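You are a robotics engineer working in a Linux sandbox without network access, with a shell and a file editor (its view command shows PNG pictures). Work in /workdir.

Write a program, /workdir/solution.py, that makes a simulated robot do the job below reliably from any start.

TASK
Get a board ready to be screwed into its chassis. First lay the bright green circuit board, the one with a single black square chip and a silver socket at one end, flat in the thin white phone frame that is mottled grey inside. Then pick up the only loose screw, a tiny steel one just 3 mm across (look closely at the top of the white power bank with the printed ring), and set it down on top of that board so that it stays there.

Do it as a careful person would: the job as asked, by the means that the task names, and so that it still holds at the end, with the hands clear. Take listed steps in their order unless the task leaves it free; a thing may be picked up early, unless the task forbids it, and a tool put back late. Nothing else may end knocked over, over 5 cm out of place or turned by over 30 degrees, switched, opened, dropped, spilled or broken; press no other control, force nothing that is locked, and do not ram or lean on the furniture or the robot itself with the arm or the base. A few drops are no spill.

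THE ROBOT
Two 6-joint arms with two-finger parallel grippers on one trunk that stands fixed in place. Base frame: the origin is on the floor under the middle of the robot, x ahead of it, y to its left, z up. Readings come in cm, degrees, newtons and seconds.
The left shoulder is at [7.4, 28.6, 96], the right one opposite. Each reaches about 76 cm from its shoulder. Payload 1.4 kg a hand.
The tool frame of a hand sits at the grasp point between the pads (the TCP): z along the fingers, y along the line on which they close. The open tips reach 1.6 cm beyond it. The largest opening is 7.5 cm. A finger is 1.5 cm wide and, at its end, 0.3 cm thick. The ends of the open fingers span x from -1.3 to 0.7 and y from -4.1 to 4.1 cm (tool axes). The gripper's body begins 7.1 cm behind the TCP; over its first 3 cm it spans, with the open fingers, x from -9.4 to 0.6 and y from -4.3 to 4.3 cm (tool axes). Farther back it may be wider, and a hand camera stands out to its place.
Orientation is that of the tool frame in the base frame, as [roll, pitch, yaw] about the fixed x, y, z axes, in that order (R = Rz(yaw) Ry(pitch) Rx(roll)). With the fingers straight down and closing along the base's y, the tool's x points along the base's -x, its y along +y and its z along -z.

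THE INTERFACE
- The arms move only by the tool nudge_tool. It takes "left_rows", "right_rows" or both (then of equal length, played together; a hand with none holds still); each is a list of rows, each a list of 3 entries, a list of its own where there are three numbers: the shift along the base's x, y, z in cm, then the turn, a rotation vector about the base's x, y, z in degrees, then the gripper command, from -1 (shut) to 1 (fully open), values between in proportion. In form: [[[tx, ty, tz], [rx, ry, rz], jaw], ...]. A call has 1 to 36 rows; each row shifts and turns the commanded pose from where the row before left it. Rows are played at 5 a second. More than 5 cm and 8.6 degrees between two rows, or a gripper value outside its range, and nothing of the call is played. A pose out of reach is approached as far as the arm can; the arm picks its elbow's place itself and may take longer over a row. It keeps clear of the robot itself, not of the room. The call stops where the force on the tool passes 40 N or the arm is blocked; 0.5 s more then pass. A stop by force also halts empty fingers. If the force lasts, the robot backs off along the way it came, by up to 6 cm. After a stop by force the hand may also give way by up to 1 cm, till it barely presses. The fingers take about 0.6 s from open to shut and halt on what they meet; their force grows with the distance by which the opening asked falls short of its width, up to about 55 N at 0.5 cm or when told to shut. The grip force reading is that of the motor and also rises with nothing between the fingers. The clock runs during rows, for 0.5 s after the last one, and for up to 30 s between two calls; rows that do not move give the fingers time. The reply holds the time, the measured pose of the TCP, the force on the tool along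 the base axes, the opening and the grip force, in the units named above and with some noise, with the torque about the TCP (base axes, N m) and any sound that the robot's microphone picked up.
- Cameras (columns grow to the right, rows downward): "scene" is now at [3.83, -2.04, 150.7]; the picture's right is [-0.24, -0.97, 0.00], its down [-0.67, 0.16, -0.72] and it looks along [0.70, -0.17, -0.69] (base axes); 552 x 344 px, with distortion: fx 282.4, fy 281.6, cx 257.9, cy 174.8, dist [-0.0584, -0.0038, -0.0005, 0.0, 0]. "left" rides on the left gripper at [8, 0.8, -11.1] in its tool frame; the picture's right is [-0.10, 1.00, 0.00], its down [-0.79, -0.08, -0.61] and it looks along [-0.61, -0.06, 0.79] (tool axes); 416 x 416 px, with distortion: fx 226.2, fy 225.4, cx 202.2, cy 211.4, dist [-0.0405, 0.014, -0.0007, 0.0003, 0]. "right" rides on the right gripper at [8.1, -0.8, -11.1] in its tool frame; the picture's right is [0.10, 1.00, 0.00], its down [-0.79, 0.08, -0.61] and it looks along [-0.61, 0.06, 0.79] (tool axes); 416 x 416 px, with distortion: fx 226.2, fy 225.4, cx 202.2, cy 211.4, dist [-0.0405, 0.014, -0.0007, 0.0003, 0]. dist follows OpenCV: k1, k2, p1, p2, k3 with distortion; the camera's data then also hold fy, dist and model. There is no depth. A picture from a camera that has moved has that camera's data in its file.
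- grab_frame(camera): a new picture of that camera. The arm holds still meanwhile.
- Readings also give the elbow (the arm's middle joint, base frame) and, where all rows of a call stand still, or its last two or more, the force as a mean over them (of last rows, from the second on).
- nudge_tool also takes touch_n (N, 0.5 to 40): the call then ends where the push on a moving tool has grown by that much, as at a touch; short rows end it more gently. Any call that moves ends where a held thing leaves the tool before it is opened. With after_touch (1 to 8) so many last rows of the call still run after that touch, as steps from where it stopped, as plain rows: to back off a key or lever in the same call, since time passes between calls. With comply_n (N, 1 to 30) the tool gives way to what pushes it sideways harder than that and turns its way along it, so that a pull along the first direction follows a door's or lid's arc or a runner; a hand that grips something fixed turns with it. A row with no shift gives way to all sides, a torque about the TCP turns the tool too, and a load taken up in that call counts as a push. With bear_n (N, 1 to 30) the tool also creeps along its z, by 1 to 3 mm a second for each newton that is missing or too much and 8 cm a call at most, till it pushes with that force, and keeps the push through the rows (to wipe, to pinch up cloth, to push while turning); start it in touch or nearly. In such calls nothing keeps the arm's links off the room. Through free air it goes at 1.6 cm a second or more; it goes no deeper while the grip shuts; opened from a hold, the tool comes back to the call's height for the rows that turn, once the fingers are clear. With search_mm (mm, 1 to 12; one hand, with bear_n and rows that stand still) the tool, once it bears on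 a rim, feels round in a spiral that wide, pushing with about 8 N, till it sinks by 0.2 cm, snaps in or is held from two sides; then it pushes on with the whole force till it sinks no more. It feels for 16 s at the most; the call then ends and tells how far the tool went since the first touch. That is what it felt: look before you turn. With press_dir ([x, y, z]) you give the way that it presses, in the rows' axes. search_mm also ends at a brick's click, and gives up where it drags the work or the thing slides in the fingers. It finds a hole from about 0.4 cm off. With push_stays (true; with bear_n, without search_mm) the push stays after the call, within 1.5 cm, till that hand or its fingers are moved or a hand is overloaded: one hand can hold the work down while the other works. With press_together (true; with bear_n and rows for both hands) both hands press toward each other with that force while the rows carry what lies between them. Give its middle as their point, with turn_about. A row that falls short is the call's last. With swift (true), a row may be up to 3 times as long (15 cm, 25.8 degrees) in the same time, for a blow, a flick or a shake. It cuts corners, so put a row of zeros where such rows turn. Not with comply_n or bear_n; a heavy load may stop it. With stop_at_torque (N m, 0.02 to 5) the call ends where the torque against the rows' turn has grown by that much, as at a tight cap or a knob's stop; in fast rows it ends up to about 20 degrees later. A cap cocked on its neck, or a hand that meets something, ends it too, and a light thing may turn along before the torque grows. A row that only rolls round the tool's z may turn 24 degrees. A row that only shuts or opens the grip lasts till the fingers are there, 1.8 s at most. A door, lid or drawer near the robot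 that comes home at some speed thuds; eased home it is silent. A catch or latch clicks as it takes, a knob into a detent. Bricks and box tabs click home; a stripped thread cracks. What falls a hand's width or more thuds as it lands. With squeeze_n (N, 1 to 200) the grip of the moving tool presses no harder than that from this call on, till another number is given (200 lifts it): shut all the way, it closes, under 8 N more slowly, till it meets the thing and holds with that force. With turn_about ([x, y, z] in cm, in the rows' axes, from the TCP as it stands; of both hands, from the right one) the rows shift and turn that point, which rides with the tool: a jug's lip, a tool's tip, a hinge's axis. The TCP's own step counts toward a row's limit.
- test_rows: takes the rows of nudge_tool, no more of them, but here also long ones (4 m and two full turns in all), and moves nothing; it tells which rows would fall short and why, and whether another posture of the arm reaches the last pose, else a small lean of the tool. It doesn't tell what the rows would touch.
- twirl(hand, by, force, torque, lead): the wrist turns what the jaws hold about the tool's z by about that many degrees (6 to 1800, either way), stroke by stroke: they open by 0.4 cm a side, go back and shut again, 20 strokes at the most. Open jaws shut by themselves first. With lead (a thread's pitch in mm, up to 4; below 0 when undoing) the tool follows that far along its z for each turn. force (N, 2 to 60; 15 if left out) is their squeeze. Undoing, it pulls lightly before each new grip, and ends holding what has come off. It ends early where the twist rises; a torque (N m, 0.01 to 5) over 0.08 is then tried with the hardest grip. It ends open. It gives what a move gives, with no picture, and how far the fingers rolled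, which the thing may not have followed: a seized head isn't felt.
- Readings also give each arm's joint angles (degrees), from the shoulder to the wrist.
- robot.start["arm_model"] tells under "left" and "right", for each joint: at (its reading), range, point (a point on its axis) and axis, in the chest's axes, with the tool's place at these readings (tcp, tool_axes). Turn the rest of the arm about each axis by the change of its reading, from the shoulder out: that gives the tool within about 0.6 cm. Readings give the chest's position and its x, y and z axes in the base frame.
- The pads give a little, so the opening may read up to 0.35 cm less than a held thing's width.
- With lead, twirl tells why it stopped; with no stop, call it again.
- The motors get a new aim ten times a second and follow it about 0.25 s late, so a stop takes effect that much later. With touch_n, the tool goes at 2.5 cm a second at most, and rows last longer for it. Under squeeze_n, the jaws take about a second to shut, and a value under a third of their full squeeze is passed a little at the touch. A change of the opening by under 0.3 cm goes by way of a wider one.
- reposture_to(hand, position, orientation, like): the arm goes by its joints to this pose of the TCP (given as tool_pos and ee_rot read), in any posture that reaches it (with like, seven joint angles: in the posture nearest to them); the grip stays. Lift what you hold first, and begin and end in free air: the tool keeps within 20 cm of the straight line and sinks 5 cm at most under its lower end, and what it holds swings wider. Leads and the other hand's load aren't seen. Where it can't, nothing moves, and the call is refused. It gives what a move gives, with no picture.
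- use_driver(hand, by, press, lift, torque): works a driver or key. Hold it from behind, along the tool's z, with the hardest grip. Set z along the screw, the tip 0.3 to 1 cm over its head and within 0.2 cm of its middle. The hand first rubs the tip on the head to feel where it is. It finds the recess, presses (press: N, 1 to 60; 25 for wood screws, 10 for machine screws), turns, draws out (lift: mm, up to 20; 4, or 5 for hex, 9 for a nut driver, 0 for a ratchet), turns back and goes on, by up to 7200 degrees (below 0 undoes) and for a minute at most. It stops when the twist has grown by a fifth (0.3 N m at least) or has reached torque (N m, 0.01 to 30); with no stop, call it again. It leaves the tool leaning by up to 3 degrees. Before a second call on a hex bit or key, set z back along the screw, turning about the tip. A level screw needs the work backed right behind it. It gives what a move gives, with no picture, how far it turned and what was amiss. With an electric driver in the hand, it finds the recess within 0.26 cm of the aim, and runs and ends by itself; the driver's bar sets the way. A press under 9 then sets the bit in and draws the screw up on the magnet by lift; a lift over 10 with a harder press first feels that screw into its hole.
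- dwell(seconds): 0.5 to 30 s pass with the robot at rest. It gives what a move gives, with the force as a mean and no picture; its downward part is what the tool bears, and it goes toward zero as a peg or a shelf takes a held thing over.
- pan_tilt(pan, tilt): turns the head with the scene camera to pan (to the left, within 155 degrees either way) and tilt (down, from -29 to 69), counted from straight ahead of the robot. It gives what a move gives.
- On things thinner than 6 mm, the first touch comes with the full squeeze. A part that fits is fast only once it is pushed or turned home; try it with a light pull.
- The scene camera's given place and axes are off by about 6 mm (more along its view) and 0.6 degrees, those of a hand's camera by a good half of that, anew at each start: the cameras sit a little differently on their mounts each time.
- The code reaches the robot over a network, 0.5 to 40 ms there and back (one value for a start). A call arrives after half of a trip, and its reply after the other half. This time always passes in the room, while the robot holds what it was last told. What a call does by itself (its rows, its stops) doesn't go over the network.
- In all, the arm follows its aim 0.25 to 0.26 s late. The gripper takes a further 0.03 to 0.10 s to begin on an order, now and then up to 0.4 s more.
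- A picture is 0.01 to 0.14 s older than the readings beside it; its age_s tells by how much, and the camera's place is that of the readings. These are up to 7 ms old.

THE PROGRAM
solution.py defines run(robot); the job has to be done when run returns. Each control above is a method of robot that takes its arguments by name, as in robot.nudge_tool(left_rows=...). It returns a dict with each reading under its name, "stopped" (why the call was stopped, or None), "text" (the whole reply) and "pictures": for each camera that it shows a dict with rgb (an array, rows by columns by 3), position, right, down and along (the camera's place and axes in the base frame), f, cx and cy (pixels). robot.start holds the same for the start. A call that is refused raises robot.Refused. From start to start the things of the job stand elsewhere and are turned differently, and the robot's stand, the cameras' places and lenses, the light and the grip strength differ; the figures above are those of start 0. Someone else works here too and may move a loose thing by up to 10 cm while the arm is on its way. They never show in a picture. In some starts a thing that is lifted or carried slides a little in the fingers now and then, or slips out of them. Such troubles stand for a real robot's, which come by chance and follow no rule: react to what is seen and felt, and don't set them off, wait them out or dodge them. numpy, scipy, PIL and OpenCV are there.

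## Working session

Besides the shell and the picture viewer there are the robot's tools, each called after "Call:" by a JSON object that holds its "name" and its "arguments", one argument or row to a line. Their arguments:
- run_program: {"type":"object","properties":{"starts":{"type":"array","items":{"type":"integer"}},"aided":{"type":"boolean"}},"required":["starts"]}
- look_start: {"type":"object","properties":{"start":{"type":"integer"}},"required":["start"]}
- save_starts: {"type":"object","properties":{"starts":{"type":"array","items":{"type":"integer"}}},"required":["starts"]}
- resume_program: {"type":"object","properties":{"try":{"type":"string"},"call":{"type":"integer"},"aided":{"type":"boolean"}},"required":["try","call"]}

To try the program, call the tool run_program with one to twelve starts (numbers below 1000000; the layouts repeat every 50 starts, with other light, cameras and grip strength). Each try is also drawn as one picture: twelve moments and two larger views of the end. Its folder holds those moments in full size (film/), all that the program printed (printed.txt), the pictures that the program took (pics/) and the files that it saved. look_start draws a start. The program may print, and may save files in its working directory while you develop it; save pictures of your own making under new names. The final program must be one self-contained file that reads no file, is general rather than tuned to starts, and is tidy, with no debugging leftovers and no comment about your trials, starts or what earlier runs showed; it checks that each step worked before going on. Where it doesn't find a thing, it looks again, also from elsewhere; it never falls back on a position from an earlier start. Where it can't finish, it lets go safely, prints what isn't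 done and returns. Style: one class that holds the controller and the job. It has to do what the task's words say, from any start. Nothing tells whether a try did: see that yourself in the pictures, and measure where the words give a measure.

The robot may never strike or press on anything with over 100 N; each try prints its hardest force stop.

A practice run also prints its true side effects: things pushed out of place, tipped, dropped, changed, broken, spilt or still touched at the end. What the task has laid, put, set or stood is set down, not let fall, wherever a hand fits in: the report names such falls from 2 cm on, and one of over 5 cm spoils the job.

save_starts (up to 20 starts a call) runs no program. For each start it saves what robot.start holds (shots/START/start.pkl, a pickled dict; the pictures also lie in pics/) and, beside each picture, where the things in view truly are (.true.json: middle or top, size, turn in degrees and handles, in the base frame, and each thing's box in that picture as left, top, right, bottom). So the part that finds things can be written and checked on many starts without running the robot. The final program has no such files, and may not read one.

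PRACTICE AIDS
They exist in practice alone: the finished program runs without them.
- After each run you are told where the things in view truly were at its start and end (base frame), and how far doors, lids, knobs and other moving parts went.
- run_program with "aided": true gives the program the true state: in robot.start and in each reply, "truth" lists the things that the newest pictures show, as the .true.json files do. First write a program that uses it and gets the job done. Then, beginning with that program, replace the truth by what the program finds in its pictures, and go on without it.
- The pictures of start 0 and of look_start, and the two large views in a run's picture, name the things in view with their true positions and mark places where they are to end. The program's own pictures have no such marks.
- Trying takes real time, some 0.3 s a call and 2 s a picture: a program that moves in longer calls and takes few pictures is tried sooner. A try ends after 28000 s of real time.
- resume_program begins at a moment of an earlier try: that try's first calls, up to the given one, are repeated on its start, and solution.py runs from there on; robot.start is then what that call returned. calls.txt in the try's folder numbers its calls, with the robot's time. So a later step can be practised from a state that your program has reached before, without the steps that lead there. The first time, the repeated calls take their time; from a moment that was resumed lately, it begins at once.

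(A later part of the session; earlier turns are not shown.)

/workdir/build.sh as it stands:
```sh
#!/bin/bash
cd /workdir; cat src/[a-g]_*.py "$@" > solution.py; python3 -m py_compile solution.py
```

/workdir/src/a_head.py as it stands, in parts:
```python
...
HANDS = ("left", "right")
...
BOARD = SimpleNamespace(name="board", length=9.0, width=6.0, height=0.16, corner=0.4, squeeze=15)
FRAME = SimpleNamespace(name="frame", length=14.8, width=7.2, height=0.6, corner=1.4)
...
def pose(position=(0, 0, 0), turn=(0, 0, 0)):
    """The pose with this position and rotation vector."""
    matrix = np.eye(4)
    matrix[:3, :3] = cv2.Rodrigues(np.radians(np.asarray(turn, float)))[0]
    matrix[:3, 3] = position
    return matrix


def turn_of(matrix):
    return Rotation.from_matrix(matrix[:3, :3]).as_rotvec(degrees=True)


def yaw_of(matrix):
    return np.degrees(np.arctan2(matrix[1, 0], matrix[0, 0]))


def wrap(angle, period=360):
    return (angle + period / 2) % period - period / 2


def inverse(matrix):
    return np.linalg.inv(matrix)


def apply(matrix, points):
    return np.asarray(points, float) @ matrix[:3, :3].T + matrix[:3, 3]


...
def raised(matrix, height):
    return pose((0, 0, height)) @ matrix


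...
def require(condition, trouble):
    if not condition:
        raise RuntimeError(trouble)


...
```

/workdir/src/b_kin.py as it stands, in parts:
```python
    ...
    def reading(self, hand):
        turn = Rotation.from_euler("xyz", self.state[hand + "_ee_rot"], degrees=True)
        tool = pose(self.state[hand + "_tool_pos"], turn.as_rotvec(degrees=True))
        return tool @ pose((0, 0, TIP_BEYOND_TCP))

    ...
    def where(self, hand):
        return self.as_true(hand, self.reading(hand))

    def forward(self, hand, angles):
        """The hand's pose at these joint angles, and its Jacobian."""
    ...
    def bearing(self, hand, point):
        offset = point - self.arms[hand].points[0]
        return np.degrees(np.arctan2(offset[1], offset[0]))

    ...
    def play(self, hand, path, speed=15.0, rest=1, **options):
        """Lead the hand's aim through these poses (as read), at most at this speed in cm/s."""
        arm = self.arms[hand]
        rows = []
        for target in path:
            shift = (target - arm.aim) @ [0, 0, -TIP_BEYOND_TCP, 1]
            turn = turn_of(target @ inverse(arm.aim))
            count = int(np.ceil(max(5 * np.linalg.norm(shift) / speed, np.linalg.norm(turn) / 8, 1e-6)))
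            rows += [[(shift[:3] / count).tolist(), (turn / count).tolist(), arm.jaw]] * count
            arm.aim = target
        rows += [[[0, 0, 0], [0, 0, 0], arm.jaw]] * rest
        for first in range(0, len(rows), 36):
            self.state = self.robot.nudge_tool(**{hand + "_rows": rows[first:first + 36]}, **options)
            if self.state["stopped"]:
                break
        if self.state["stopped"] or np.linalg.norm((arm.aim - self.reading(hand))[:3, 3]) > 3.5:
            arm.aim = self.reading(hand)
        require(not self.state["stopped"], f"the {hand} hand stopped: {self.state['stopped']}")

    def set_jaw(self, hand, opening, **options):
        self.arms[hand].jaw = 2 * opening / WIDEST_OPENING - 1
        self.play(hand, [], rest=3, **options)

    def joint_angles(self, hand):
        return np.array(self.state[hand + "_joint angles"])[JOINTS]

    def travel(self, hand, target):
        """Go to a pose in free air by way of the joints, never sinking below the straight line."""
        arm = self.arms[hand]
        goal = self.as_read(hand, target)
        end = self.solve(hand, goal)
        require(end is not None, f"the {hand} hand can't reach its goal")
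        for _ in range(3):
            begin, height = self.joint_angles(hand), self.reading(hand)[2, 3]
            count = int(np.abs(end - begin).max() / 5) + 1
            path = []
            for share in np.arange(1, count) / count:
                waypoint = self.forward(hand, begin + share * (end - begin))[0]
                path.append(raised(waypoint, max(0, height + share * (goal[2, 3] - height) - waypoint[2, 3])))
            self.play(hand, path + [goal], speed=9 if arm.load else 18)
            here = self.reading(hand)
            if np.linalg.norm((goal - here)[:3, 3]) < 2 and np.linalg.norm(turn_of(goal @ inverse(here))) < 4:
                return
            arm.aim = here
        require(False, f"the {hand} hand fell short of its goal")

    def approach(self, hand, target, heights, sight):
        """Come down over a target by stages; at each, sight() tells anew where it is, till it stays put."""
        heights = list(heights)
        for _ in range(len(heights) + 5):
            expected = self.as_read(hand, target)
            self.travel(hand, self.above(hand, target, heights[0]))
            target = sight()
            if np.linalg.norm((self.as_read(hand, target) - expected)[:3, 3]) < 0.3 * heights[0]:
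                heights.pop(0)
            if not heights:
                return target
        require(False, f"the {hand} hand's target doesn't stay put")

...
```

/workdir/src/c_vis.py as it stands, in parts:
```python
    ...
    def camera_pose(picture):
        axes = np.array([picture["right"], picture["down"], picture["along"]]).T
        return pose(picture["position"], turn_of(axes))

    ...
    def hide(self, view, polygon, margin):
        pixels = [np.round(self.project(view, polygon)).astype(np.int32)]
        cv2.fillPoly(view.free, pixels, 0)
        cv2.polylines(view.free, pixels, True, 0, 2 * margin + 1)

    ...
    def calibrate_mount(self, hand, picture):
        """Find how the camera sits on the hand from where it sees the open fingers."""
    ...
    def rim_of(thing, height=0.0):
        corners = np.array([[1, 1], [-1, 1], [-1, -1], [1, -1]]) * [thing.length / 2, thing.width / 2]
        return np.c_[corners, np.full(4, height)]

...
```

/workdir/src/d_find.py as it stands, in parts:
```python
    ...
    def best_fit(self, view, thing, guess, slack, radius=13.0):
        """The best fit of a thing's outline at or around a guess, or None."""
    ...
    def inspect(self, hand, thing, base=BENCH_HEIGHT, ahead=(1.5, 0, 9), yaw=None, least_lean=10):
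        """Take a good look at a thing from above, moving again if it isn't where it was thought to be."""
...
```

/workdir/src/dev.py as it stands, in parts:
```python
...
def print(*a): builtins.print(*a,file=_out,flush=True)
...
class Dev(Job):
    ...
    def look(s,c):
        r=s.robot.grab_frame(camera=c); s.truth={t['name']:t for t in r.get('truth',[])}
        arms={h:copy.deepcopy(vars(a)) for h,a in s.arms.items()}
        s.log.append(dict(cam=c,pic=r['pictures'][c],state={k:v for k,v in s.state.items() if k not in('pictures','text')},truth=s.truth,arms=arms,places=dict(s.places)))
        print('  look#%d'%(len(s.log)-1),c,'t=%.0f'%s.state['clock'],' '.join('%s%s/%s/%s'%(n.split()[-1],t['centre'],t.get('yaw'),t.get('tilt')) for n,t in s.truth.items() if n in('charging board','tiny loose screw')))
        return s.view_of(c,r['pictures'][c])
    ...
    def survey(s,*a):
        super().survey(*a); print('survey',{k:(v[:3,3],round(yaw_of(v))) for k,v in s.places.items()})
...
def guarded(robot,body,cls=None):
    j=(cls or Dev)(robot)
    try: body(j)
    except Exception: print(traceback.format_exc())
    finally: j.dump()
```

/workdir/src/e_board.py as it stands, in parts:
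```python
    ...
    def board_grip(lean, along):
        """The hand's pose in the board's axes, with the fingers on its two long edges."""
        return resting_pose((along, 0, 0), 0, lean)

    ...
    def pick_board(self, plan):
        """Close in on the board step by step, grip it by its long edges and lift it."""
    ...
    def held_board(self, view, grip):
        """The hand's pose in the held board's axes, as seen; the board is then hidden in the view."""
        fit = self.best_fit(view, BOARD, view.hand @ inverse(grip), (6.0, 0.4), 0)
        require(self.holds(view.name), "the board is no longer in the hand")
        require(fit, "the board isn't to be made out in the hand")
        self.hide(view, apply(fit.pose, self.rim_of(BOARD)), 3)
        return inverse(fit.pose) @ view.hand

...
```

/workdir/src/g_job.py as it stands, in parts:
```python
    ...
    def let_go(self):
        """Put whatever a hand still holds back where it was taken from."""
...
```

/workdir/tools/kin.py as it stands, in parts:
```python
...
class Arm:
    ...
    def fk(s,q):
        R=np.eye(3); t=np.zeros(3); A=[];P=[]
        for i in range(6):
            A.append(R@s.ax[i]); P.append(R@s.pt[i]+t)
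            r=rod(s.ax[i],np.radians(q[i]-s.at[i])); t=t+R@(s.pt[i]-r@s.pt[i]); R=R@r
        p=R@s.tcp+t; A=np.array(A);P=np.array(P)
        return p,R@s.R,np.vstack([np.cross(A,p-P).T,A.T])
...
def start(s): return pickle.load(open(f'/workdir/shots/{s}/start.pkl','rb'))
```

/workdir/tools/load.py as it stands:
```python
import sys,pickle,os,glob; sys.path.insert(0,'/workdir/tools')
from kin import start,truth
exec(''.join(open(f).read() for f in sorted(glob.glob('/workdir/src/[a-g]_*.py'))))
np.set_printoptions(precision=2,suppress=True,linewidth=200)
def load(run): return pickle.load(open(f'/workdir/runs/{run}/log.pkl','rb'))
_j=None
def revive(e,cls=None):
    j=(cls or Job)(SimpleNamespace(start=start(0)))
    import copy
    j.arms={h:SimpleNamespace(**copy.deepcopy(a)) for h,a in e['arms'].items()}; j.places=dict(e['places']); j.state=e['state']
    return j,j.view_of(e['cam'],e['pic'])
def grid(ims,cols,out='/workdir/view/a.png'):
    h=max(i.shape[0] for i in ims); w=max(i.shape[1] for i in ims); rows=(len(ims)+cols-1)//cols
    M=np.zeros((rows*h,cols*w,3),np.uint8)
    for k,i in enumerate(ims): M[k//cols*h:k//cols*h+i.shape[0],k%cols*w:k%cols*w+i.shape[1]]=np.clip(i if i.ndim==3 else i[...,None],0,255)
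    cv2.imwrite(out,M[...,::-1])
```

View /workdir/view/a.png

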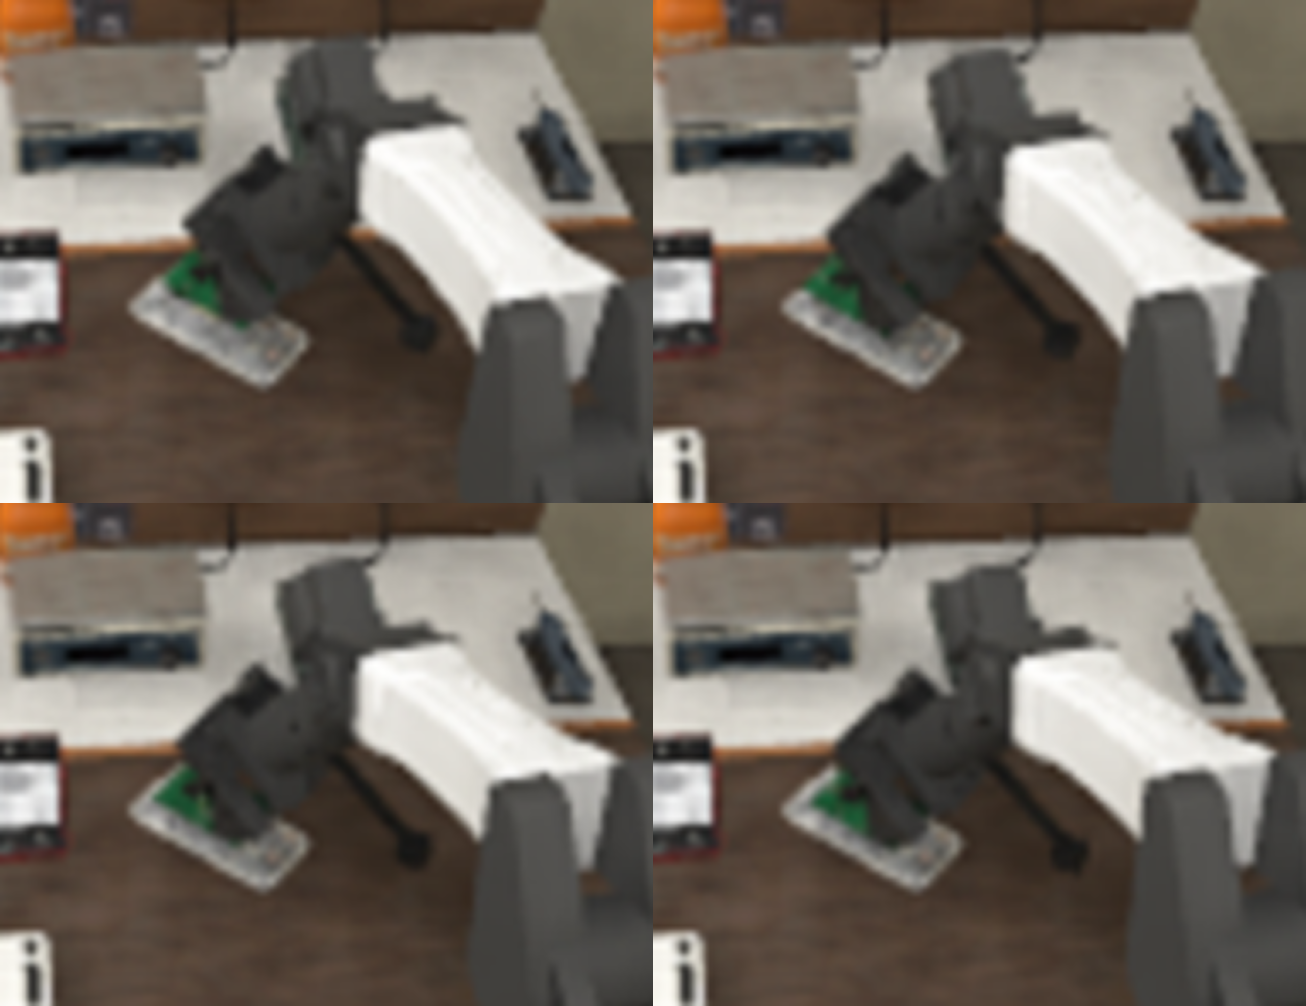

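```bash
cd /workdir; cat > /tmp/f4.py <<'E'
exec(open('/workdir/tools/load.py').read())
N={'frame':('white phone frame',FRAME,0),'board':('charging board',BOARD,0)}
for run in sys.argv[1:]:
    L=load(run); print(run)
    for i,e in enumerate(L):
        if e['cam']=='scene': continue
        j,v=revive(e); h=e['cam']; q=j.joint_angles(h); R=pose(turn=(0,0,j.bearing(h,v.pivot)))[:3,:3]
        rd=j.camera_pose(e['pic'])@inverse(j.arms[h].mount); fk=j.forward(h,q)[0]; s=''
        t=e['truth'].get('charging board')
        if t and t['centre'][2]>77:
            f=j.best_fit(v,BOARD,v.hand@inverse(j.board_grip(30,-1)),(8,1),0)
            if f: j.hide(v,apply(f.pose,j.rim_of(BOARD)),3)
        for n,(tn,thing,dy) in N.items():
            t=e['truth'].get(tn)
            if not t or t['tilt']>0 or abs(t['foot_top_z'][0]-76)>.05: continue
            T=pose(t['centre'][:2]+[76],(0,0,t['yaw']+dy))
            if np.linalg.norm(T[:2,3]-v.pivot[:2])>9: continue
            f=j.best_fit(v,thing,T,(3,1.2),5)
            if f:
                true=T@inverse(f.pose)@v.hand
                s='true-read %s %s'%((true-rd)[:3,3]@R,np.round(turn_of(true@inverse(rd))@R,1)); break
        print('  ',i,h[0],q,'lag',(rd-j.arms[h].aim)[:3,3]@R,'fk-read',(fk-j.reading(h))[:3,3]@R,np.round(turn_of(fk@inverse(j.reading(h)))@R,1),s)
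E
python3 /tmp/f4.py 015_start1 016_start0 017_start0 017_start13 016_start10
```

```text
015_start1
   1 l [31.7 56.  46.3 55.2 90.1 -0.2] lag [0.25 0.18 0.61] fk-read [ 0.01  0.04 -0.01] [-0. -0. -0.] true-read [-0.86  1.   -1.19] [ 0.6  3.6 -0.5]
   2 l [33.  64.2 28.8 65.4 89.9  0. ] lag [-0.07  0.29 -0.  ] fk-read [-0.02 -0.   -0.01] [ 0. -0. -0.] true-read [-2.16  1.11 -2.5 ] [ 0.4  6.  -0.4]
   3 l [ 53.7  39.   78.6  46.7 113.   63. ] lag [-0.02  0.06 -0.49] fk-read [-0.02 -0.03 -0.05] [-0.   0.1 -0.1] true-read [-0.99  1.42 -1.04] [0.6 5.1 0.6]
   4 l [ 55.   42.3  74.2  48.  112.2  65.4] lag [0.03 0.17 0.36] fk-read [ 0.02 -0.    0.02] [-0.1 -0.  -0. ] true-read [-1.    1.51 -1.01] [0.7 5.  0.6]
   5 l [ 55.   45.1  78.2  41.3 111.8  65.4] lag [0.11 0.13 0.61] fk-read [0.   0.05 0.01] [ 0.1 -0.   0. ] true-read [-1.05  1.51 -1.01] [0.5 4.9 0.5]
   6 l [ 55.1  49.2  79.4  37.4 111.7  65.7] lag [0.24 0.01 0.66] fk-read [0.   0.01 0.01] [ 0. -0.  0.] true-read [-1.08  1.46 -0.97] [0.5 4.8 0.4]
   8 l [31.4 54.9 42.9 57.9 89.1 -0.4] lag [0.05 0.18 0.57] fk-read [-0.02  0.01 -0.01] [-0.  -0.  -0.1] true-read [-0.97  0.86 -1.25] [ 0.9  3.4 -0.5]
   9 l [32.6 54.7 49.7 51.7 89.  -0.1] lag [-0.33  0.18 -0.91] fk-read [ 0.    0.   -0.02] [ 0. -0.  0.] true-read [-0.91  1.1  -1.36] [ 0.2  3.8 -0.5]
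   10 l [ 50.5  43.   74.4  50.1 104.9  61.2] lag [-0.19  0.15 -0.64] fk-read [-0.05  0.03 -0.03] [-0.1  0.1  0. ] true-read [-1.03  1.38 -0.89] [0.2 5.2 0.6]
   11 l [ 52.5  44.6  69.4  52.2 105.8  63.7] lag [0.08 0.24 0.56] fk-read [ 0.01  0.06 -0.04] [ 0.  -0.   0.1] true-read [-1.    1.41 -0.92] [0.5 5.  0.6]
   12 l [ 52.6  47.4  73.2  45.7 105.8  64. ] lag [0.31 0.24 0.74] fk-read [ 0.   -0.01  0.02] [ 0.1 -0.  -0.1] true-read [-1.06  1.46 -0.91] [0.5 4.9 0.5]
   13 l [ 52.9  51.1  75.4  41.2 105.8  64.5] lag [0.15 0.05 0.62] fk-read [-0.01  0.    0.02] [ 0.   0.1 -0.1] true-read [-1.09  1.5  -0.86] [0.3 4.8 0.5]
   14 l [ 52.7  48.5  74.6  42.  105.9  64.4] lag [-0.53  0.15 -1.1 ] fk-read [-0.01  0.03 -0.02] [-0.  0. -0.] 
   15 l [33.5 70.1 27.9 59.1 89.6 -1.5] lag [ 0.44 -0.06  1.07] fk-read [ 0.02 -0.04 -0.  ] [ 0. -0. -0.] 
016_start0
   1 r [13.1 59.1 46.2 40.1 89.9 -0.3] lag [ 0.19 -0.12  0.37] fk-read [ 0.04 -0.02  0.02] [-0.  -0.1 -0. ] true-read [-0.61 -0.63 -0.73] [ 0.5  2.1 -0.3]
   2 r [ 15.4   7.1 134.1   2.1  98.2  10.2] lag [ 0.08 -0.04 -0.27] fk-read [ 0.03 -0.03 -0.01] [-0.1  0.  -0. ] true-read [-0.25 -0.39 -0.7 ] [-0.1  1.7 -0.3]
   3 r [ 16.1  14.2 139.4 -15.9  98.2  11.1] lag [ 0.35 -0.15  0.45] fk-read [0.01 0.02 0.  ] [ 0.  -0.  -0.1] true-read [-0.26 -0.47 -0.67] [-0.2  1.7 -0.3]
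   4 r [ 16.2  19.8 139.8 -16.   97.9  11.6] lag [ 0.29 -0.02  0.48] fk-read [ 0.03  0.03 -0.03] [-0.  -0.   0.1] true-read [-0.21 -0.38 -0.55] [-0.4  1.9 -0.2]
   5 r [ 16.2  15.  139.6 -15.9  97.8  11.7] lag [-0.44 -0.07 -0.59] fk-read [ 0.01  0.03 -0.04] [0.  0.1 0.1] 
   6 r [  7.6  62.1  55.4  21.5  63.9 -31.5] lag [0.1  0.13 0.46] fk-read [ 0.01  0.   -0.03] [-0. -0. -0.] true-read [-0.28 -0.13 -0.91] [-0.1  2.5 -0.4]
   7 r [  6.5  62.1  58.5  20.2  62.8 -32.1] lag [-0.38  0.12 -1.4 ] fk-read [ 0.03 -0.07 -0.06] [-0.   0.1 -0.1] 
   9 r [13.  55.2 52.1 36.5 89.6 -0.2] lag [-0.11 -0.19  0.47] fk-read [-0.01  0.04 -0.06] [-0.   0.1  0. ] true-read [-0.6  -0.62 -0.71] [ 0.5  2.1 -0.3]
   10 r [ 14.9   7.7 133.1   3.   97.8  11.5] lag [ 0.01 -0.09 -0.14] fk-read [-0.03 -0.03 -0.08] [-0.   0.1 -0. ] true-read [-0.34 -0.43 -0.71] [-0.   1.6 -0.5]
   11 r [ 16.2  15.  138.  -15.1  98.6  11.9] lag [ 0.41 -0.07  0.5 ] fk-read [ 0.01 -0.03 -0.01] [-0.1 -0.  -0.1] true-read [-0.32 -0.48 -0.67] [-0.2  1.7 -0.5]
   12 r [ 16.2  20.3 139.  -15.5  98.2  12.2] lag [ 0.33 -0.06  0.46] fk-read [-0.04  0.03 -0.08] [0.  0.1 0. ] true-read [-0.27 -0.4  -0.57] [-0.2  1.9 -0.3]
   13 r [ 16.   15.4 138.8 -15.4  98.2  12.3] lag [-0.41 -0.1  -0.54] fk-read [ 0.03 -0.01 -0.04] [ 0.  0. -0.] 
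   14 r [  9.   70.6  34.8  40.3  69.2 -32.6] lag [0.18 0.13 0.48] fk-read [ 0.01 -0.03 -0.05] [-0.1  0.   0. ] true-read [-0.46 -0.14 -0.86] [-0.2  2.6 -0.4]
   15 r [  8.3  69.7  42.4  35.8  68.7 -33. ] lag [-0.49  0.17 -1.62] fk-read [-0.   -0.03 -0.05] [-0. -0.  0.] 
017_start0
   1 r [13.1 59.1 45.6 40.9 90.  -0.1] lag [ 0.13 -0.14  0.64] fk-read [ 0.01 -0.03 -0.  ] [0. 0. 0.] true-read [-0.59 -0.66 -0.75] [ 0.4  2.1 -0.3]
   2 r [ 15.4   7.  134.    2.4  98.1  10.3] lag [ 0.04 -0.02 -0.24] fk-read [ 0.04  0.02 -0.04] [ 0.  -0.1 -0. ] true-read [-0.26 -0.43 -0.68] [-0.2  1.7 -0.3]
   3 r [ 16.3  14.2 139.1 -15.4  98.2  11.3] lag [ 0.36 -0.06  0.51] fk-read [0.04 0.02 0.02] [ 0.  -0.1  0. ] true-read [-0.32 -0.53 -0.67] [-0.2  1.8  0.1]
   4 r [  7.9  17.1 136.2 -15.9  93.9   6. ] lag [0.06 0.08 0.26] fk-read [-0.   -0.   -0.05] [-0.   0.1 -0. ] true-read [-0.22 -0.16 -0.65] [0.  1.8 0.2]
   5 r [  7.3  22.2 136.2 -15.6  93.6   5.2] lag [0.32 0.01 0.5 ] fk-read [ 0.02 -0.02 -0.04] [-0. -0.  0.] true-read [-0.2  -0.26 -0.55] [-0.   1.9  0. ]
   6 r [  7.2  17.4 136.2 -15.8  93.5   5.2] lag [-0.33 -0.03 -0.48] fk-read [ 0.   -0.01 -0.04] [ 0. -0. -0.] 
   7 r [  8.6  69.5  37.1  39.1  69.2 -32.7] lag [ 0.11 -0.33  0.38] fk-read [-0.01  0.   -0.09] [-0.   0.1  0. ] true-read [-0.8  -0.73 -0.85] [-0.   2.6 -0.7]
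   8 r [  8.7  68.4  41.1  35.   68.2 -33.6] lag [ 0.44 -0.02  0.79] fk-read [ 0.02  0.02 -0.05] [-0.  -0.   0.1] true-read [-0.81 -0.76 -0.97] [ 0.   2.7 -0.7]
   9 r [14.7 57.8 47.  37.4 91.  -1.2] lag [0.89 0.09 0.88] fk-read [-0.01  0.01 -0.04] [-0.  0. -0.] true-read [-0.55 -0.63 -0.86] [ 0.5  2.3 -0.3]
017_start13
   1 r [21.  58.9 48.8 33.9 89.8 -0.2] lag [ 0.18 -0.    0.51] fk-read [ 0.01  0.02 -0.03] [0.  0.  0.1] true-read [-0.19 -0.8  -0.75] [-2.3  1.6  3.2]
   2 r [ -5.5  22.4 112.6  13.5  68.9 -26.4] lag [ 0.03  0.08 -0.26] fk-read [0.05 0.02 0.05] [ 0.  -0.1  0.1] true-read [-0.01  0.02 -0.5 ] [-0.6 -0.1  3. ]
   3 r [ -4.3  25.3 120.1  -2.5  72.6 -24.1] lag [0.36 0.02 0.63] fk-read [ 0.04  0.02 -0.01] [0.  0.  0.1] true-read [ 0.47 -0.44 -0.36] [-1.4  0.5  3.8]
   4 r [ -6.2  41.6  93.1   9.6  69.9 -28.1] lag [0.04 0.06 0.37] fk-read [-0.01 -0.   -0.05] [ 0.   0.1 -0. ] true-read [ 0.03  0.03 -0.46] [-1.1  0.2  4.1]
   5 r [ -6.1  46.8  90.   11.9  70.1 -27.9] lag [ 0.35 -0.11  0.74] fk-read [ 0.02 -0.04 -0.03] [ 0.1  0.  -0. ] true-read [-0.   -0.09 -0.39] [-1.   0.1  4. ]
   6 r [ -6.2  44.2  89.5  12.   70.1 -28. ] lag [-0.31 -0.03 -1.08] fk-read [ 0.07 -0.03  0.03] [ 0.1 -0.1  0. ] 
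   7 r [ 17.2  69.5  37.8  36.   62.6 -62.5] lag [-0.12 -0.2   0.47] fk-read [ 0.01 -0.03  0.03] [-0.  -0.1  0. ] true-read [ 0.   -1.1  -0.65] [-1.8  0.2  2.7]
   8 r [ 17.4  70.1  37.1  38.2  62.8 -63.8] lag [ 0.06 -0.13  0.87] fk-read [-0.03  0.01 -0.05] [-0.   0.1  0.1] true-read [-0.59 -0.41 -0.88] [-5.6 -7.5  2.6]
   10 r [20.3 62.8 40.2 38.9 88.3  0.2] lag [-0.1  -0.19  0.37] fk-read [ 0.02  0.02 -0.06] [-0.  0.  0.] true-read [-0.31 -0.87 -0.77] [-2.3  1.5  3.4]
   11 r [ -6.   44.1  78.1  28.3  69.  -30.6] lag [-0.16  0.11 -0.61] fk-read [ 0.06  0.04 -0.01] [-0.  -0.   0.1] true-read [ 0.01 -0.12 -0.54] [-0.4  0.1  3.9]
   12 r [ -5.7  43.9  89.8  12.3  70.3 -28.2] lag [-0.43  0.06 -0.6 ] fk-read [0.07 0.   0.05] [-0.  -0.1 -0. ] true-read [-0.02 -0.31 -0.53] [-1.   0.3  3.8]
   13 r [ -5.4  46.7  90.4  11.6  70.4 -27.7] lag [0.28 0.12 0.66] fk-read [-0.04 -0.02 -0.07] [ 0.  0. -0.] true-read [-0.01 -0.22 -0.37] [-1.1  0.1  3.9]
   14 r [ -5.4  43.8  90.5  11.4  70.4 -27.6] lag [-0.59  0.15 -1.21] fk-read [ 0.06 -0.06  0.03] [ 0.  -0.1 -0.1] 
016_start10
   1 r [19.  55.8 57.4 24.8 90.  -0.2] lag [-0.29 -0.    0.45] fk-read [ 0.   -0.05 -0.01] [ 0. -0. -0.] true-read [-0.24 -0.3  -0.91] [ 0.6  2.4 -2.5]
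   2 r [ 28.1   8.4 131.8   7.7 111.2  30.9] lag [ 0.09 -0.03 -0.43] fk-read [ 0.   -0.02 -0.05] [0. 0. 0.] true-read [-0.1  -0.53 -0.62] [-0.1  0.9 -2.7]
   3 r [ 27.5  15.  136.7  -9.2 109.3  28.6] lag [ 0.3  -0.04  0.42] fk-read [-0.01  0.02  0.  ] [-0.  0.  0.] true-read [-0.08 -0.37 -0.59] [ 0.1  0.8 -2.4]
   4 r [ 27.3  20.4 137.1  -8.7 109.   28.2] lag [0.29 0.04 0.49] fk-read [-0.03 -0.   -0.07] [-0.   0.1  0. ] true-read [ 0.1  -0.59 -0.54] [-0.8  1.5 -3. ]
   5 r [ 27.2  15.1 137.   -9.1 108.7  28.1] lag [-0.28 -0.1  -0.33] fk-read [-0.03  0.01 -0.06] [-0.   0.1  0. ] 
   6 r [ 12.5  69.1  40.2  31.1  61.2 -59. ] lag [0.01 0.12 0.48] fk-read [ 0.01 -0.07  0.01] [-0. -0. -0.] true-read [-0.61 -0.47 -1.19] [ 1.2  3.4 -2.2]
   7 r [ 11.8  69.4  40.9  30.4  59.5 -60.4] lag [0.01 0.05 0.58] fk-read [0.01 0.01 0.02] [ 0.1 -0.1  0.1] true-read [-0.28  0.01 -1.16] [ 2.7  3.  -1.1]
   8 r [19.  58.7 50.9 29.5 89.7 -0.3] lag [-0.02 -0.04 -0.92] fk-read [ 0.02 -0.01  0.  ] [ 0.  -0.1  0. ] true-read [-0.31 -0.38 -1.12] [ 0.5  2.1 -2.3]
```

```bash
cd /workdir; cat > solution.py <<'E'
import cv2,numpy as np
def run(robot):
    o=open('out.txt','w')
    print(robot.start['text'],list(robot.start),file=o)
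    for c in ('right','scene'):
        r=robot.grab_frame(camera=c); cv2.imwrite('z_%s.png'%c,r['pictures'][c]['rgb'][...,::-1]); print([t for t in r['truth'] if 'board' in t['name']],file=o)
    r=robot.dwell(seconds=3); print(r['text'],file=o)
    r=robot.grab_frame(camera='right'); print([t for t in r['truth'] if 'board' in t['name']],file=o)
E
```

```text
(no output)
```

Call:
{"name": "resume_program", "arguments": {
  "try": "017_start0",
  "call": 33,
  "aided": true
}}

```text
start 0: the program ran to its end; ended at 73 s after 4 calls; force stops 0; side effects: repair board is still touched; picture: runs/018_start0/film.png
truly, at the start (base frame, cm): charging board middle [44.2, -21.7, 76.3], turned -178.0 degrees; white phone frame middle [68.2, -15.0, 76.3], turned 47.0 degrees; wireless power bank middle [52.9, 10.0, 76.9], turned 0.0 degrees; power bank button middle [55.4, 1.9, 77.9], slid to -0.0 (shut 0.0, open 0.2)
truly, at the end (base frame, cm): charging board middle [69.2, -14.3, 79.7], turned -133.0 degrees; white phone frame middle [68.2, -15.0, 76.3], turned 47.0 degrees; red opened phone middle [73.5, 2.0, 76.4], turned -90.0 degrees; power bank button middle [55.4, 1.9, 77.9], slid to -0.0 (shut 0.0, open 0.2); hot plate dial middle [88.5, -12.8, 78.8], turned to -50.0 degrees (shut -50.0, open 50.0); hot plate power button middle [89.3, -0.2, 79.1], slid to -0.0 (shut 0.0, open 0.2); battery charger middle [92.5, -30.0, 77.4], turned -90.0 degrees; charger lid middle [93.6, -29.9, 79.3], turned to -0.0 degrees (shut 0.0, open 105.0); screen hot plate middle [95.0, -7.0, 79.6], turned -90.0 degrees; wireless power bank middle [52.9, 10.0, 76.9], turned 0.0 degrees; gold back cover middle [88.0, 10.5, 76.3], turned -4.0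 degrees; screen hot plate cord middle [105.5, -18.8, 78.3]; cordless soldering iron middle [89.2, -51.5, 78.6], turned 0.0 degrees; soldering iron rest middle [87.4, -51.5, 77.4], turned 0.0 degrees; screen hot plate plug middle [109.0, -21.0, 87.0], turned -90.0 degrees; alcohol spray bottle middle [106.0, 0.5, 87.2], turned -90.0 degrees
truly, parts that move: power bank button slides from 0 (shut) to 2 (open) mm: -0 at the start, -0 to -0 on the way, -0 at the end; hot plate dial turns from -50 (shut) to 50 (open) degrees: -50 at the start, -50 to -50 on the way, -50 at the end; charger lid turns from 0 (shut) to 105 (open) degrees: -0 at the start, -0 to -0 on the way, -0 at the end; hot plate power button slides from 0 (shut) to 2 (open) mm: -0 at the start, -0 to -0 on the way, -0 at the end
```

```bash
cd /workdir; d=$(ls -d runs/018*); cat $d/out.txt; ls $d
```

```text
clock: 69.4
left_tool_pos: [26.83, 40.07, 94.54]
left_ee_rot: [179.9, -0.3, 179.9]
left_ft_force: [1.9, -0.2, 0.1]
left_torque: [0.04, 0.02, 0.03]
left_opening: 7.5
left_finger_force: 0.1
left_joint angles: [-21.6, 0.7, 0.0, 111.8, 67.7, 90.3, -21.6]
left_elbow: [8.2, 30.91, 122.43]
right_tool_pos: [66.96, -16.61, 81.74]
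right_ee_rot: [-174.6, 40.2, -128.9]
right_ft_force: [2.9, -0.1, -1.0]
right_torque: [-0.01, 0.04, -0.02]
right_opening: 5.92
right_finger_force: 11.7
right_joint angles: [8.9, 67.8, 0.0, 42.0, 34.8, 68.8, -33.4]
right_elbow: [32.09, -25.89, 106.0]
right joints allow a turn about the tool's z of: [150.0, -80.0]
chest position: [0.02, 0.0, 95.99]
chest axes: [[1.0, 0.0, 0.0], [0.0, 1.0, 0.0], [0.0, 0.0, 1.0]]
head pan, tilt: [-4.1, 53.9] ['stopped', 'text', 'clock', 'left_tool_pos', 'left_ee_rot', 'left_ft_force', 'left_torque', 'left_opening', 'left_finger_force', 'left_joint angles', 'left_elbow', 'right_tool_pos', 'right_ee_rot', 'right_ft_force', 'right_torque', 'right_opening', 'right_finger_force', 'right_joint angles', 'right_elbow', "right joints allow a turn about the tool's z of", 'chest position', 'chest axes', 'head pan, tilt', 'truth', 'pictures', 'arm_model']
[{'name': 'charging board', 'centre': [69.2, -14.3, 79.7], 'size': [9.0, 6.0, 0.6], 'yaw': -133.0, 'tilt': 3, 'foot_top_z': [79.2, 80.3]}]
[{'name': 'charging board', 'centre': [69.2, -14.3, 79.7], 'size': [9.0, 6.0, 0.6], 'yaw': -133.0, 'tilt': 3, 'foot_top_z': [79.2, 80.3]}]
clock: 73.0
left_tool_pos: [26.82, 40.07, 94.54]
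left_ee_rot: [179.9, -0.3, 179.9]
left_ft_force: [1.7, 0.2, 0.5]
left_mean force: [1.68, 0.29, 0.24]
left_torque: [0.05, 0.05, 0.01]
left_opening: 7.5
left_finger_force: 0.1
left_joint angles: [-21.6, 0.7, 0.0, 111.8, 67.7, 90.2, -21.6]
left_elbow: [8.2, 30.91, 122.43]
right_tool_pos: [66.96, -16.61, 81.75]
right_ee_rot: [-174.6, 40.2, -128.9]
right_ft_force: [2.1, 0.2, -0.9]
right_mean force: [2.59, 0.26, -0.24]
right_torque: [-0.01, 0.04, 0.01]
right_opening: 5.92
right_finger_force: 11.6
right_joint angles: [8.9, 67.8, 0.0, 42.0, 34.8, 68.8, -33.4]
right_elbow: [32.09, -25.89, 106.0]
chest position: [0.02, 0.0, 95.99]
chest axes: [[1.0, 0.0, 0.0], [0.0, 1.0, 0.0], [0.0, 0.0, 1.0]]
head pan, tilt: [-4.1, 53.9]
[{'name': 'charging board', 'centre': [69.2, -14.3, 79.7], 'size': [9.0, 6.0, 0.6], 'yaw': -133.0, 'tilt': 3, 'foot_top_z': [79.2, 80.3]}]
calls.txt
film
film.png
out.txt
pics
printed.txt
solution.py
z_right.png
z_scene.png
```

```bash
cd /workdir; python3 - <<'E'
p='/workdir/src/b_kin.py'; s=open(p).read()
s=s.replace('''        if self.state["stopped"] or np.linalg.norm((arm.aim - self.reading(hand))[:3, 3]) > 3.5:
''','''        if self.state["stopped"] or "now the measured" in self.state["text"]:
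''')
a=s.index('        for _ in range(3):\n            begin, height'); b=s.index('    def approach')
s=s[:a]+'''        begin, height = self.joint_angles(hand), arm.aim[2, 3]
        count = int(np.abs(end - begin).max() / 5) + 1
        path = []
        for share in np.arange(1, count) / count:
            waypoint = self.forward(hand, begin + share * (end - begin))[0]
            path.append(raised(waypoint, max(0, height + share * (goal[2, 3] - height) - waypoint[2, 3])))
        self.play(hand, path + [goal], speed=9 if arm.load else 18)
        require(np.linalg.norm((goal - self.reading(hand))[:3, 3]) < 3.5, f"the {hand} hand fell short of its goal")

'''+s[b:]
open(p,'w').write(s)
p='/workdir/src/dev.py'; s=open(p).read()
s=s.replace('''    def set_jaw''','''    def play(s,h,*a,**k):
        try: super().play(h,*a,**k)
        finally:
            x=[l for l in s.state['text'].splitlines() if not l.startswith(('left_','right_','clock','chest','head','left joints','right joints','truth'))]
            if x: print('    TEXT',str(x)[:300])
    def set_jaw''')
open(p,'w').write(s)
E
cat > /tmp/t2.py <<'E'
def body(j):
    for h in HANDS: j.calibrate_mount(h,j.robot.start['pictures'][h])
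    j.survey(); h='right'
    for sq,lean in ((15,12),(40,12),(15,30),(40,30)):
        BOARD.squeeze=sq; print('=== squeeze',sq,'lean',lean)
        try:
            j.inspect(h,BOARD)
            flip=0 if abs(wrap(yaw_of(j.places['board'])))<90 else 180
            G=j.board_grip(lean,0)
            j.pick_board(SimpleNamespace(hand=h,flip=flip,grip=G)); P=j.where(h)
            for k in range(8):
                G=j.held_board(j.look(h),G); print('  GRIP',k,G[:3,3],turn_of(G@pose(turn=(0,180,0))),j.state['right_opening'],j.state['right_finger_force'])
                j.travel(h,pose((0,-8*((k+1)%2),0))@P)
        except RuntimeError as e: print('FAIL',e)
        j.let_go(); j.set_jaw(h,7.5)
def run(robot): guarded(robot,body)
E
./build.sh src/dev.py /tmp/t2.py
```

```text
(no output)
```

Call:
{"name": "run_program", "arguments": {
  "starts": [1,24],
  "aided": true
}}

```text
start 1: the program ran to its end; ended at 97 s after 74 calls; force stops 0; side effects: none; picture: runs/019_start1/film.png
truly, at the start (base frame, cm): charging board middle [37.3, -7.1, 76.3], turned -167.0 degrees; white phone frame middle [53.7, -0.2, 76.3], turned -36.0 degrees; power bank button middle [45.4, 11.9, 77.9], slid to -0.0 (shut 0.0, open 0.2); wireless power bank middle [42.9, 20.0, 76.9], turned 0.0 degrees; red opened phone middle [63.5, 12.0, 76.4], turned -90.0 degrees; gold back cover middle [78.0, 20.5, 76.3], turned -4.0 degrees
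truly, at the end (base frame, cm): charging board middle [39.5, -5.1, 76.3], turned -168.0 degrees; white phone frame middle [53.7, -0.2, 76.3], turned -36.0 degrees; power bank button middle [45.4, 11.9, 77.9], slid to -0.0 (shut 0.0, open 0.2); wireless power bank middle [42.9, 20.0, 76.9], turned 0.0 degrees; red opened phone middle [63.5, 12.0, 76.4], turned -90.0 degrees; hot plate dial middle [78.5, -2.8, 78.8], turned to -50.0 degrees (shut -50.0, open 50.0); charger power button middle [77.7, -23.2, 78.5], slid to -0.0 (shut 0.0, open 0.2); hot plate power button middle [79.3, 9.8, 79.1], slid to -0.0 (shut 0.0, open 0.2)
truly, parts that move: power bank button slides from 0 (shut) to 2 (open) mm: -0 at the start, -0 to -0 on the way, -0 at the end; hot plate dial turns from -50 (shut) to 50 (open) degrees: -50 at the start, -50 to -50 on the way, -50 at the end; charger power button slides from 0 (shut) to 2 (open) mm: -0 at the start, -0 to -0 on the way, -0 at the end; hot plate power button slides from 0 (shut) to 2 (open) mm: -0 at the start, -0 to -0 on the way, -0 at the end

start 24: the program ran to its end; ended at 181 s after 135 calls; force stops 0; side effects: none; picture: runs/019_start24/film.png
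truly, at the start (base frame, cm): charging board middle [37.6, -15.4, 76.3], turned -170.0 degrees; white phone frame middle [61.6, -11.4, 76.3], turned -66.0 degrees; wireless power bank middle [47.9, 10.0, 76.9], turned 0.0 degrees; power bank button middle [50.4, 1.9, 77.9], slid to -0.0 (shut 0.0, open 0.2); red opened phone middle [68.5, 2.0, 76.4], turned -90.0 degrees
truly, at the end (base frame, cm): charging board middle [41.2, -15.3, 76.3], turned -166.0 degrees; white phone frame middle [61.6, -11.4, 76.3], turned -66.0 degrees; power bank button middle [50.4, 1.9, 77.9], slid to -0.0 (shut 0.0, open 0.2); wireless power bank middle [47.9, 10.0, 76.9], turned 0.0 degrees; red opened phone middle [68.5, 2.0, 76.4], turned -90.0 degrees; hot plate dial middle [83.5, -12.8, 78.8], turned to -50.0 degrees (shut -50.0, open 50.0)
truly, parts that move: power bank button slides from 0 (shut) to 2 (open) mm: -0 at the start, -0 to -0 on the way, -0 at the end; hot plate dial turns from -50 (shut) to 50 (open) degrees: -50 at the start, -50 to -50 on the way, -50 at the end
```

```bash
cd /workdir; for s in 1 24; do grep -h -E "===|GRIP|FAIL|TEXT|Error|jaw 0" runs/019_start$s/out.txt | cut -c1-170; done
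```

```text
=== squeeze 15 lean 12
    jaw 0.0 r true [37.07 -6.6  76.04] lag [0.19 0.17 0.45] [ 0.6 -0.5  0. ] F [0.51, 0.08, 1.72] op 5.9 12.3  25.7
  GRIP 0 [-0.06  0.01  0.07] [ -0.39 -11.39  -0.03] 5.9 11.8
  GRIP 1 [-0.06  0.01  0.07] [ -0.32 -11.47  -0.02] 5.9 11.9
  GRIP 2 [-0.06  0.01  0.07] [ -0.42 -11.41  -0.05] 5.9 11.6
  GRIP 3 [-0.06  0.01  0.07] [ -0.25 -11.45  -0.05] 5.9 11.8
  GRIP 4 [-0.06  0.01  0.07] [ -0.4  -11.4   -0.05] 5.9 11.6
  GRIP 5 [-0.05  0.01  0.07] [ -0.17 -11.5   -0.03] 5.9 12.3
  GRIP 6 [-0.06  0.01  0.07] [ -0.33 -11.48   0.  ] 5.9 11.9
  GRIP 7 [-0.06  0.01  0.07] [ -0.25 -11.49  -0.01] 5.9 11.6
=== squeeze 40 lean 12
    jaw 0.0 r true [37.14 -6.37 76.02] lag [0.21 0.19 0.46] [ 0.7 -0.5 -0. ] F [0.91, 0.53, 2.4] op 5.88 32.5  73.1
    TEXT ['stopped in row 7 (right hand): the held thing left the tool; the commanded pose is now the measured one']
FAIL the right hand stopped: stopped in row 7 (right hand): the held thing left the tool; the commanded pose is now the measured one
=== squeeze 15 lean 30
    jaw 0.0 r true [38.21 -5.39 76.25] lag [0.15 0.18 0.48] [ 0.4 -0.5  0. ] F [-1.92, -1.74, 1.33] op 5.92 11.4  94.2
FAIL the board isn't to be made out in the hand
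    TEXT ['stopped in row 2 (right hand): the held thing left the tool; the commanded pose is now the measured one']
    raise RuntimeError(trouble)
RuntimeError: the right hand stopped: stopped in row 2 (right hand): the held thing left the tool; the commanded pose is now the measured one
=== squeeze 15 lean 12
    jaw 0.0 r true [ 37.8  -15.84  76.15] lag [0.15 0.15 0.37] [ 0.4 -0.3 -0.1] F [-3.28, -1.29, 2.24] op 5.92 12.1  22.9
  GRIP 0 [0.14 0.03 0.05] [ -0.11 -11.63  -0.43] 5.92 11.8
  GRIP 1 [0.14 0.03 0.04] [ -0.2  -11.62  -0.41] 5.92 12.0
  GRIP 2 [0.14 0.03 0.05] [ -0.1  -11.66  -0.41] 5.92 11.7
  GRIP 3 [0.14 0.03 0.05] [ -0.17 -11.6   -0.43] 5.92 11.5
  GRIP 4 [0.14 0.03 0.05] [ -0.08 -11.67  -0.44] 5.92 12.2
  GRIP 5 [0.14 0.03 0.04] [ -0.13 -11.64  -0.42] 5.92 11.9
    TEXT ['stopped in row 7 (right hand): the held thing left the tool; the commanded pose is now the measured one']
FAIL the right hand stopped: stopped in row 7 (right hand): the held thing left the tool; the commanded pose is now the measured one
=== squeeze 40 lean 12
    jaw 0.0 r true [ 39.26 -15.2   76.16] lag [0.16 0.16 0.38] [ 0.3 -0.6  0. ] F [-0.5, -0.64, 1.59] op 5.88 32.2  52.2
  GRIP 0 [0.09 0.04 0.08] [ -0.25 -11.91   0.46] 5.88 32.4
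  GRIP 1 [0.1  0.04 0.07] [ -0.41 -11.93   0.46] 5.88 32.0
  GRIP 2 [0.09 0.04 0.08] [ -0.34 -11.9    0.44] 5.88 32.3
  GRIP 3 [0.1  0.04 0.07] [ -0.41 -11.93   0.44] 5.88 32.4
  GRIP 4 [0.1  0.04 0.08] [ -0.29 -11.92   0.43] 5.88 32.4
  GRIP 5 [0.1  0.04 0.07] [ -0.46 -11.92   0.42] 5.88 32.8
  GRIP 6 [0.07 0.03 0.08] [ -0.39 -11.91   0.01] 5.88 32.2
  GRIP 7 [0.08 0.03 0.07] [ -0.53 -11.94  -0.04] 5.88 32.2
=== squeeze 15 lean 30
    jaw 0.0 r true [ 39.44 -14.77  76.31] lag [0.12 0.3  0.41] [ 0.4 -0.5  0.1] F [-1.67, -1.37, 3.03] op 5.92 12.0  101.2
  GRIP 0 [0.09 0.02 0.33] [ -0.41 -30.21  -0.07] 5.92 11.9
  GRIP 1 [0.09 0.02 0.32] [ -0.38 -30.15   0.03] 5.92 12.4
  GRIP 2 [0.08 0.02 0.33] [ -0.39 -30.17  -0.02] 5.92 12.3
  GRIP 3 [0.1  0.02 0.32] [ -0.36 -30.19  -0.01] 5.92 12.2
  GRIP 4 [0.08 0.02 0.32] [ -0.39 -30.2   -0.01] 5.92 12.2
  GRIP 5 [0.09 0.02 0.32] [ -0.36 -30.18   0.01] 5.92 12.3
  GRIP 6 [0.09 0.01 0.33] [ -0.39 -30.22  -0.1 ] 5.92 12.6
  GRIP 7 [0.09 0.02 0.32] [ -0.36 -30.19  -0.02] 5.92 12.3
=== squeeze 40 lean 30
    jaw 0.0 r true [ 39.48 -15.12  76.33] lag [0.29 0.33 0.39] [ 0.4 -0.5  0.2] F [-2.51, -1.74, 2.4] op 5.87 32.1  176.6
  GRIP 0 [0.02 0.01 0.33] [ -0.58 -29.88  -0.38] 5.87 32.2
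    TEXT ['stopped in row 4 (right hand): the held thing left the tool; the commanded pose is now the measured one']
FAIL the right hand stopped: stopped in row 4 (right hand): the held thing left the tool; the commanded pose is now the measured one
```

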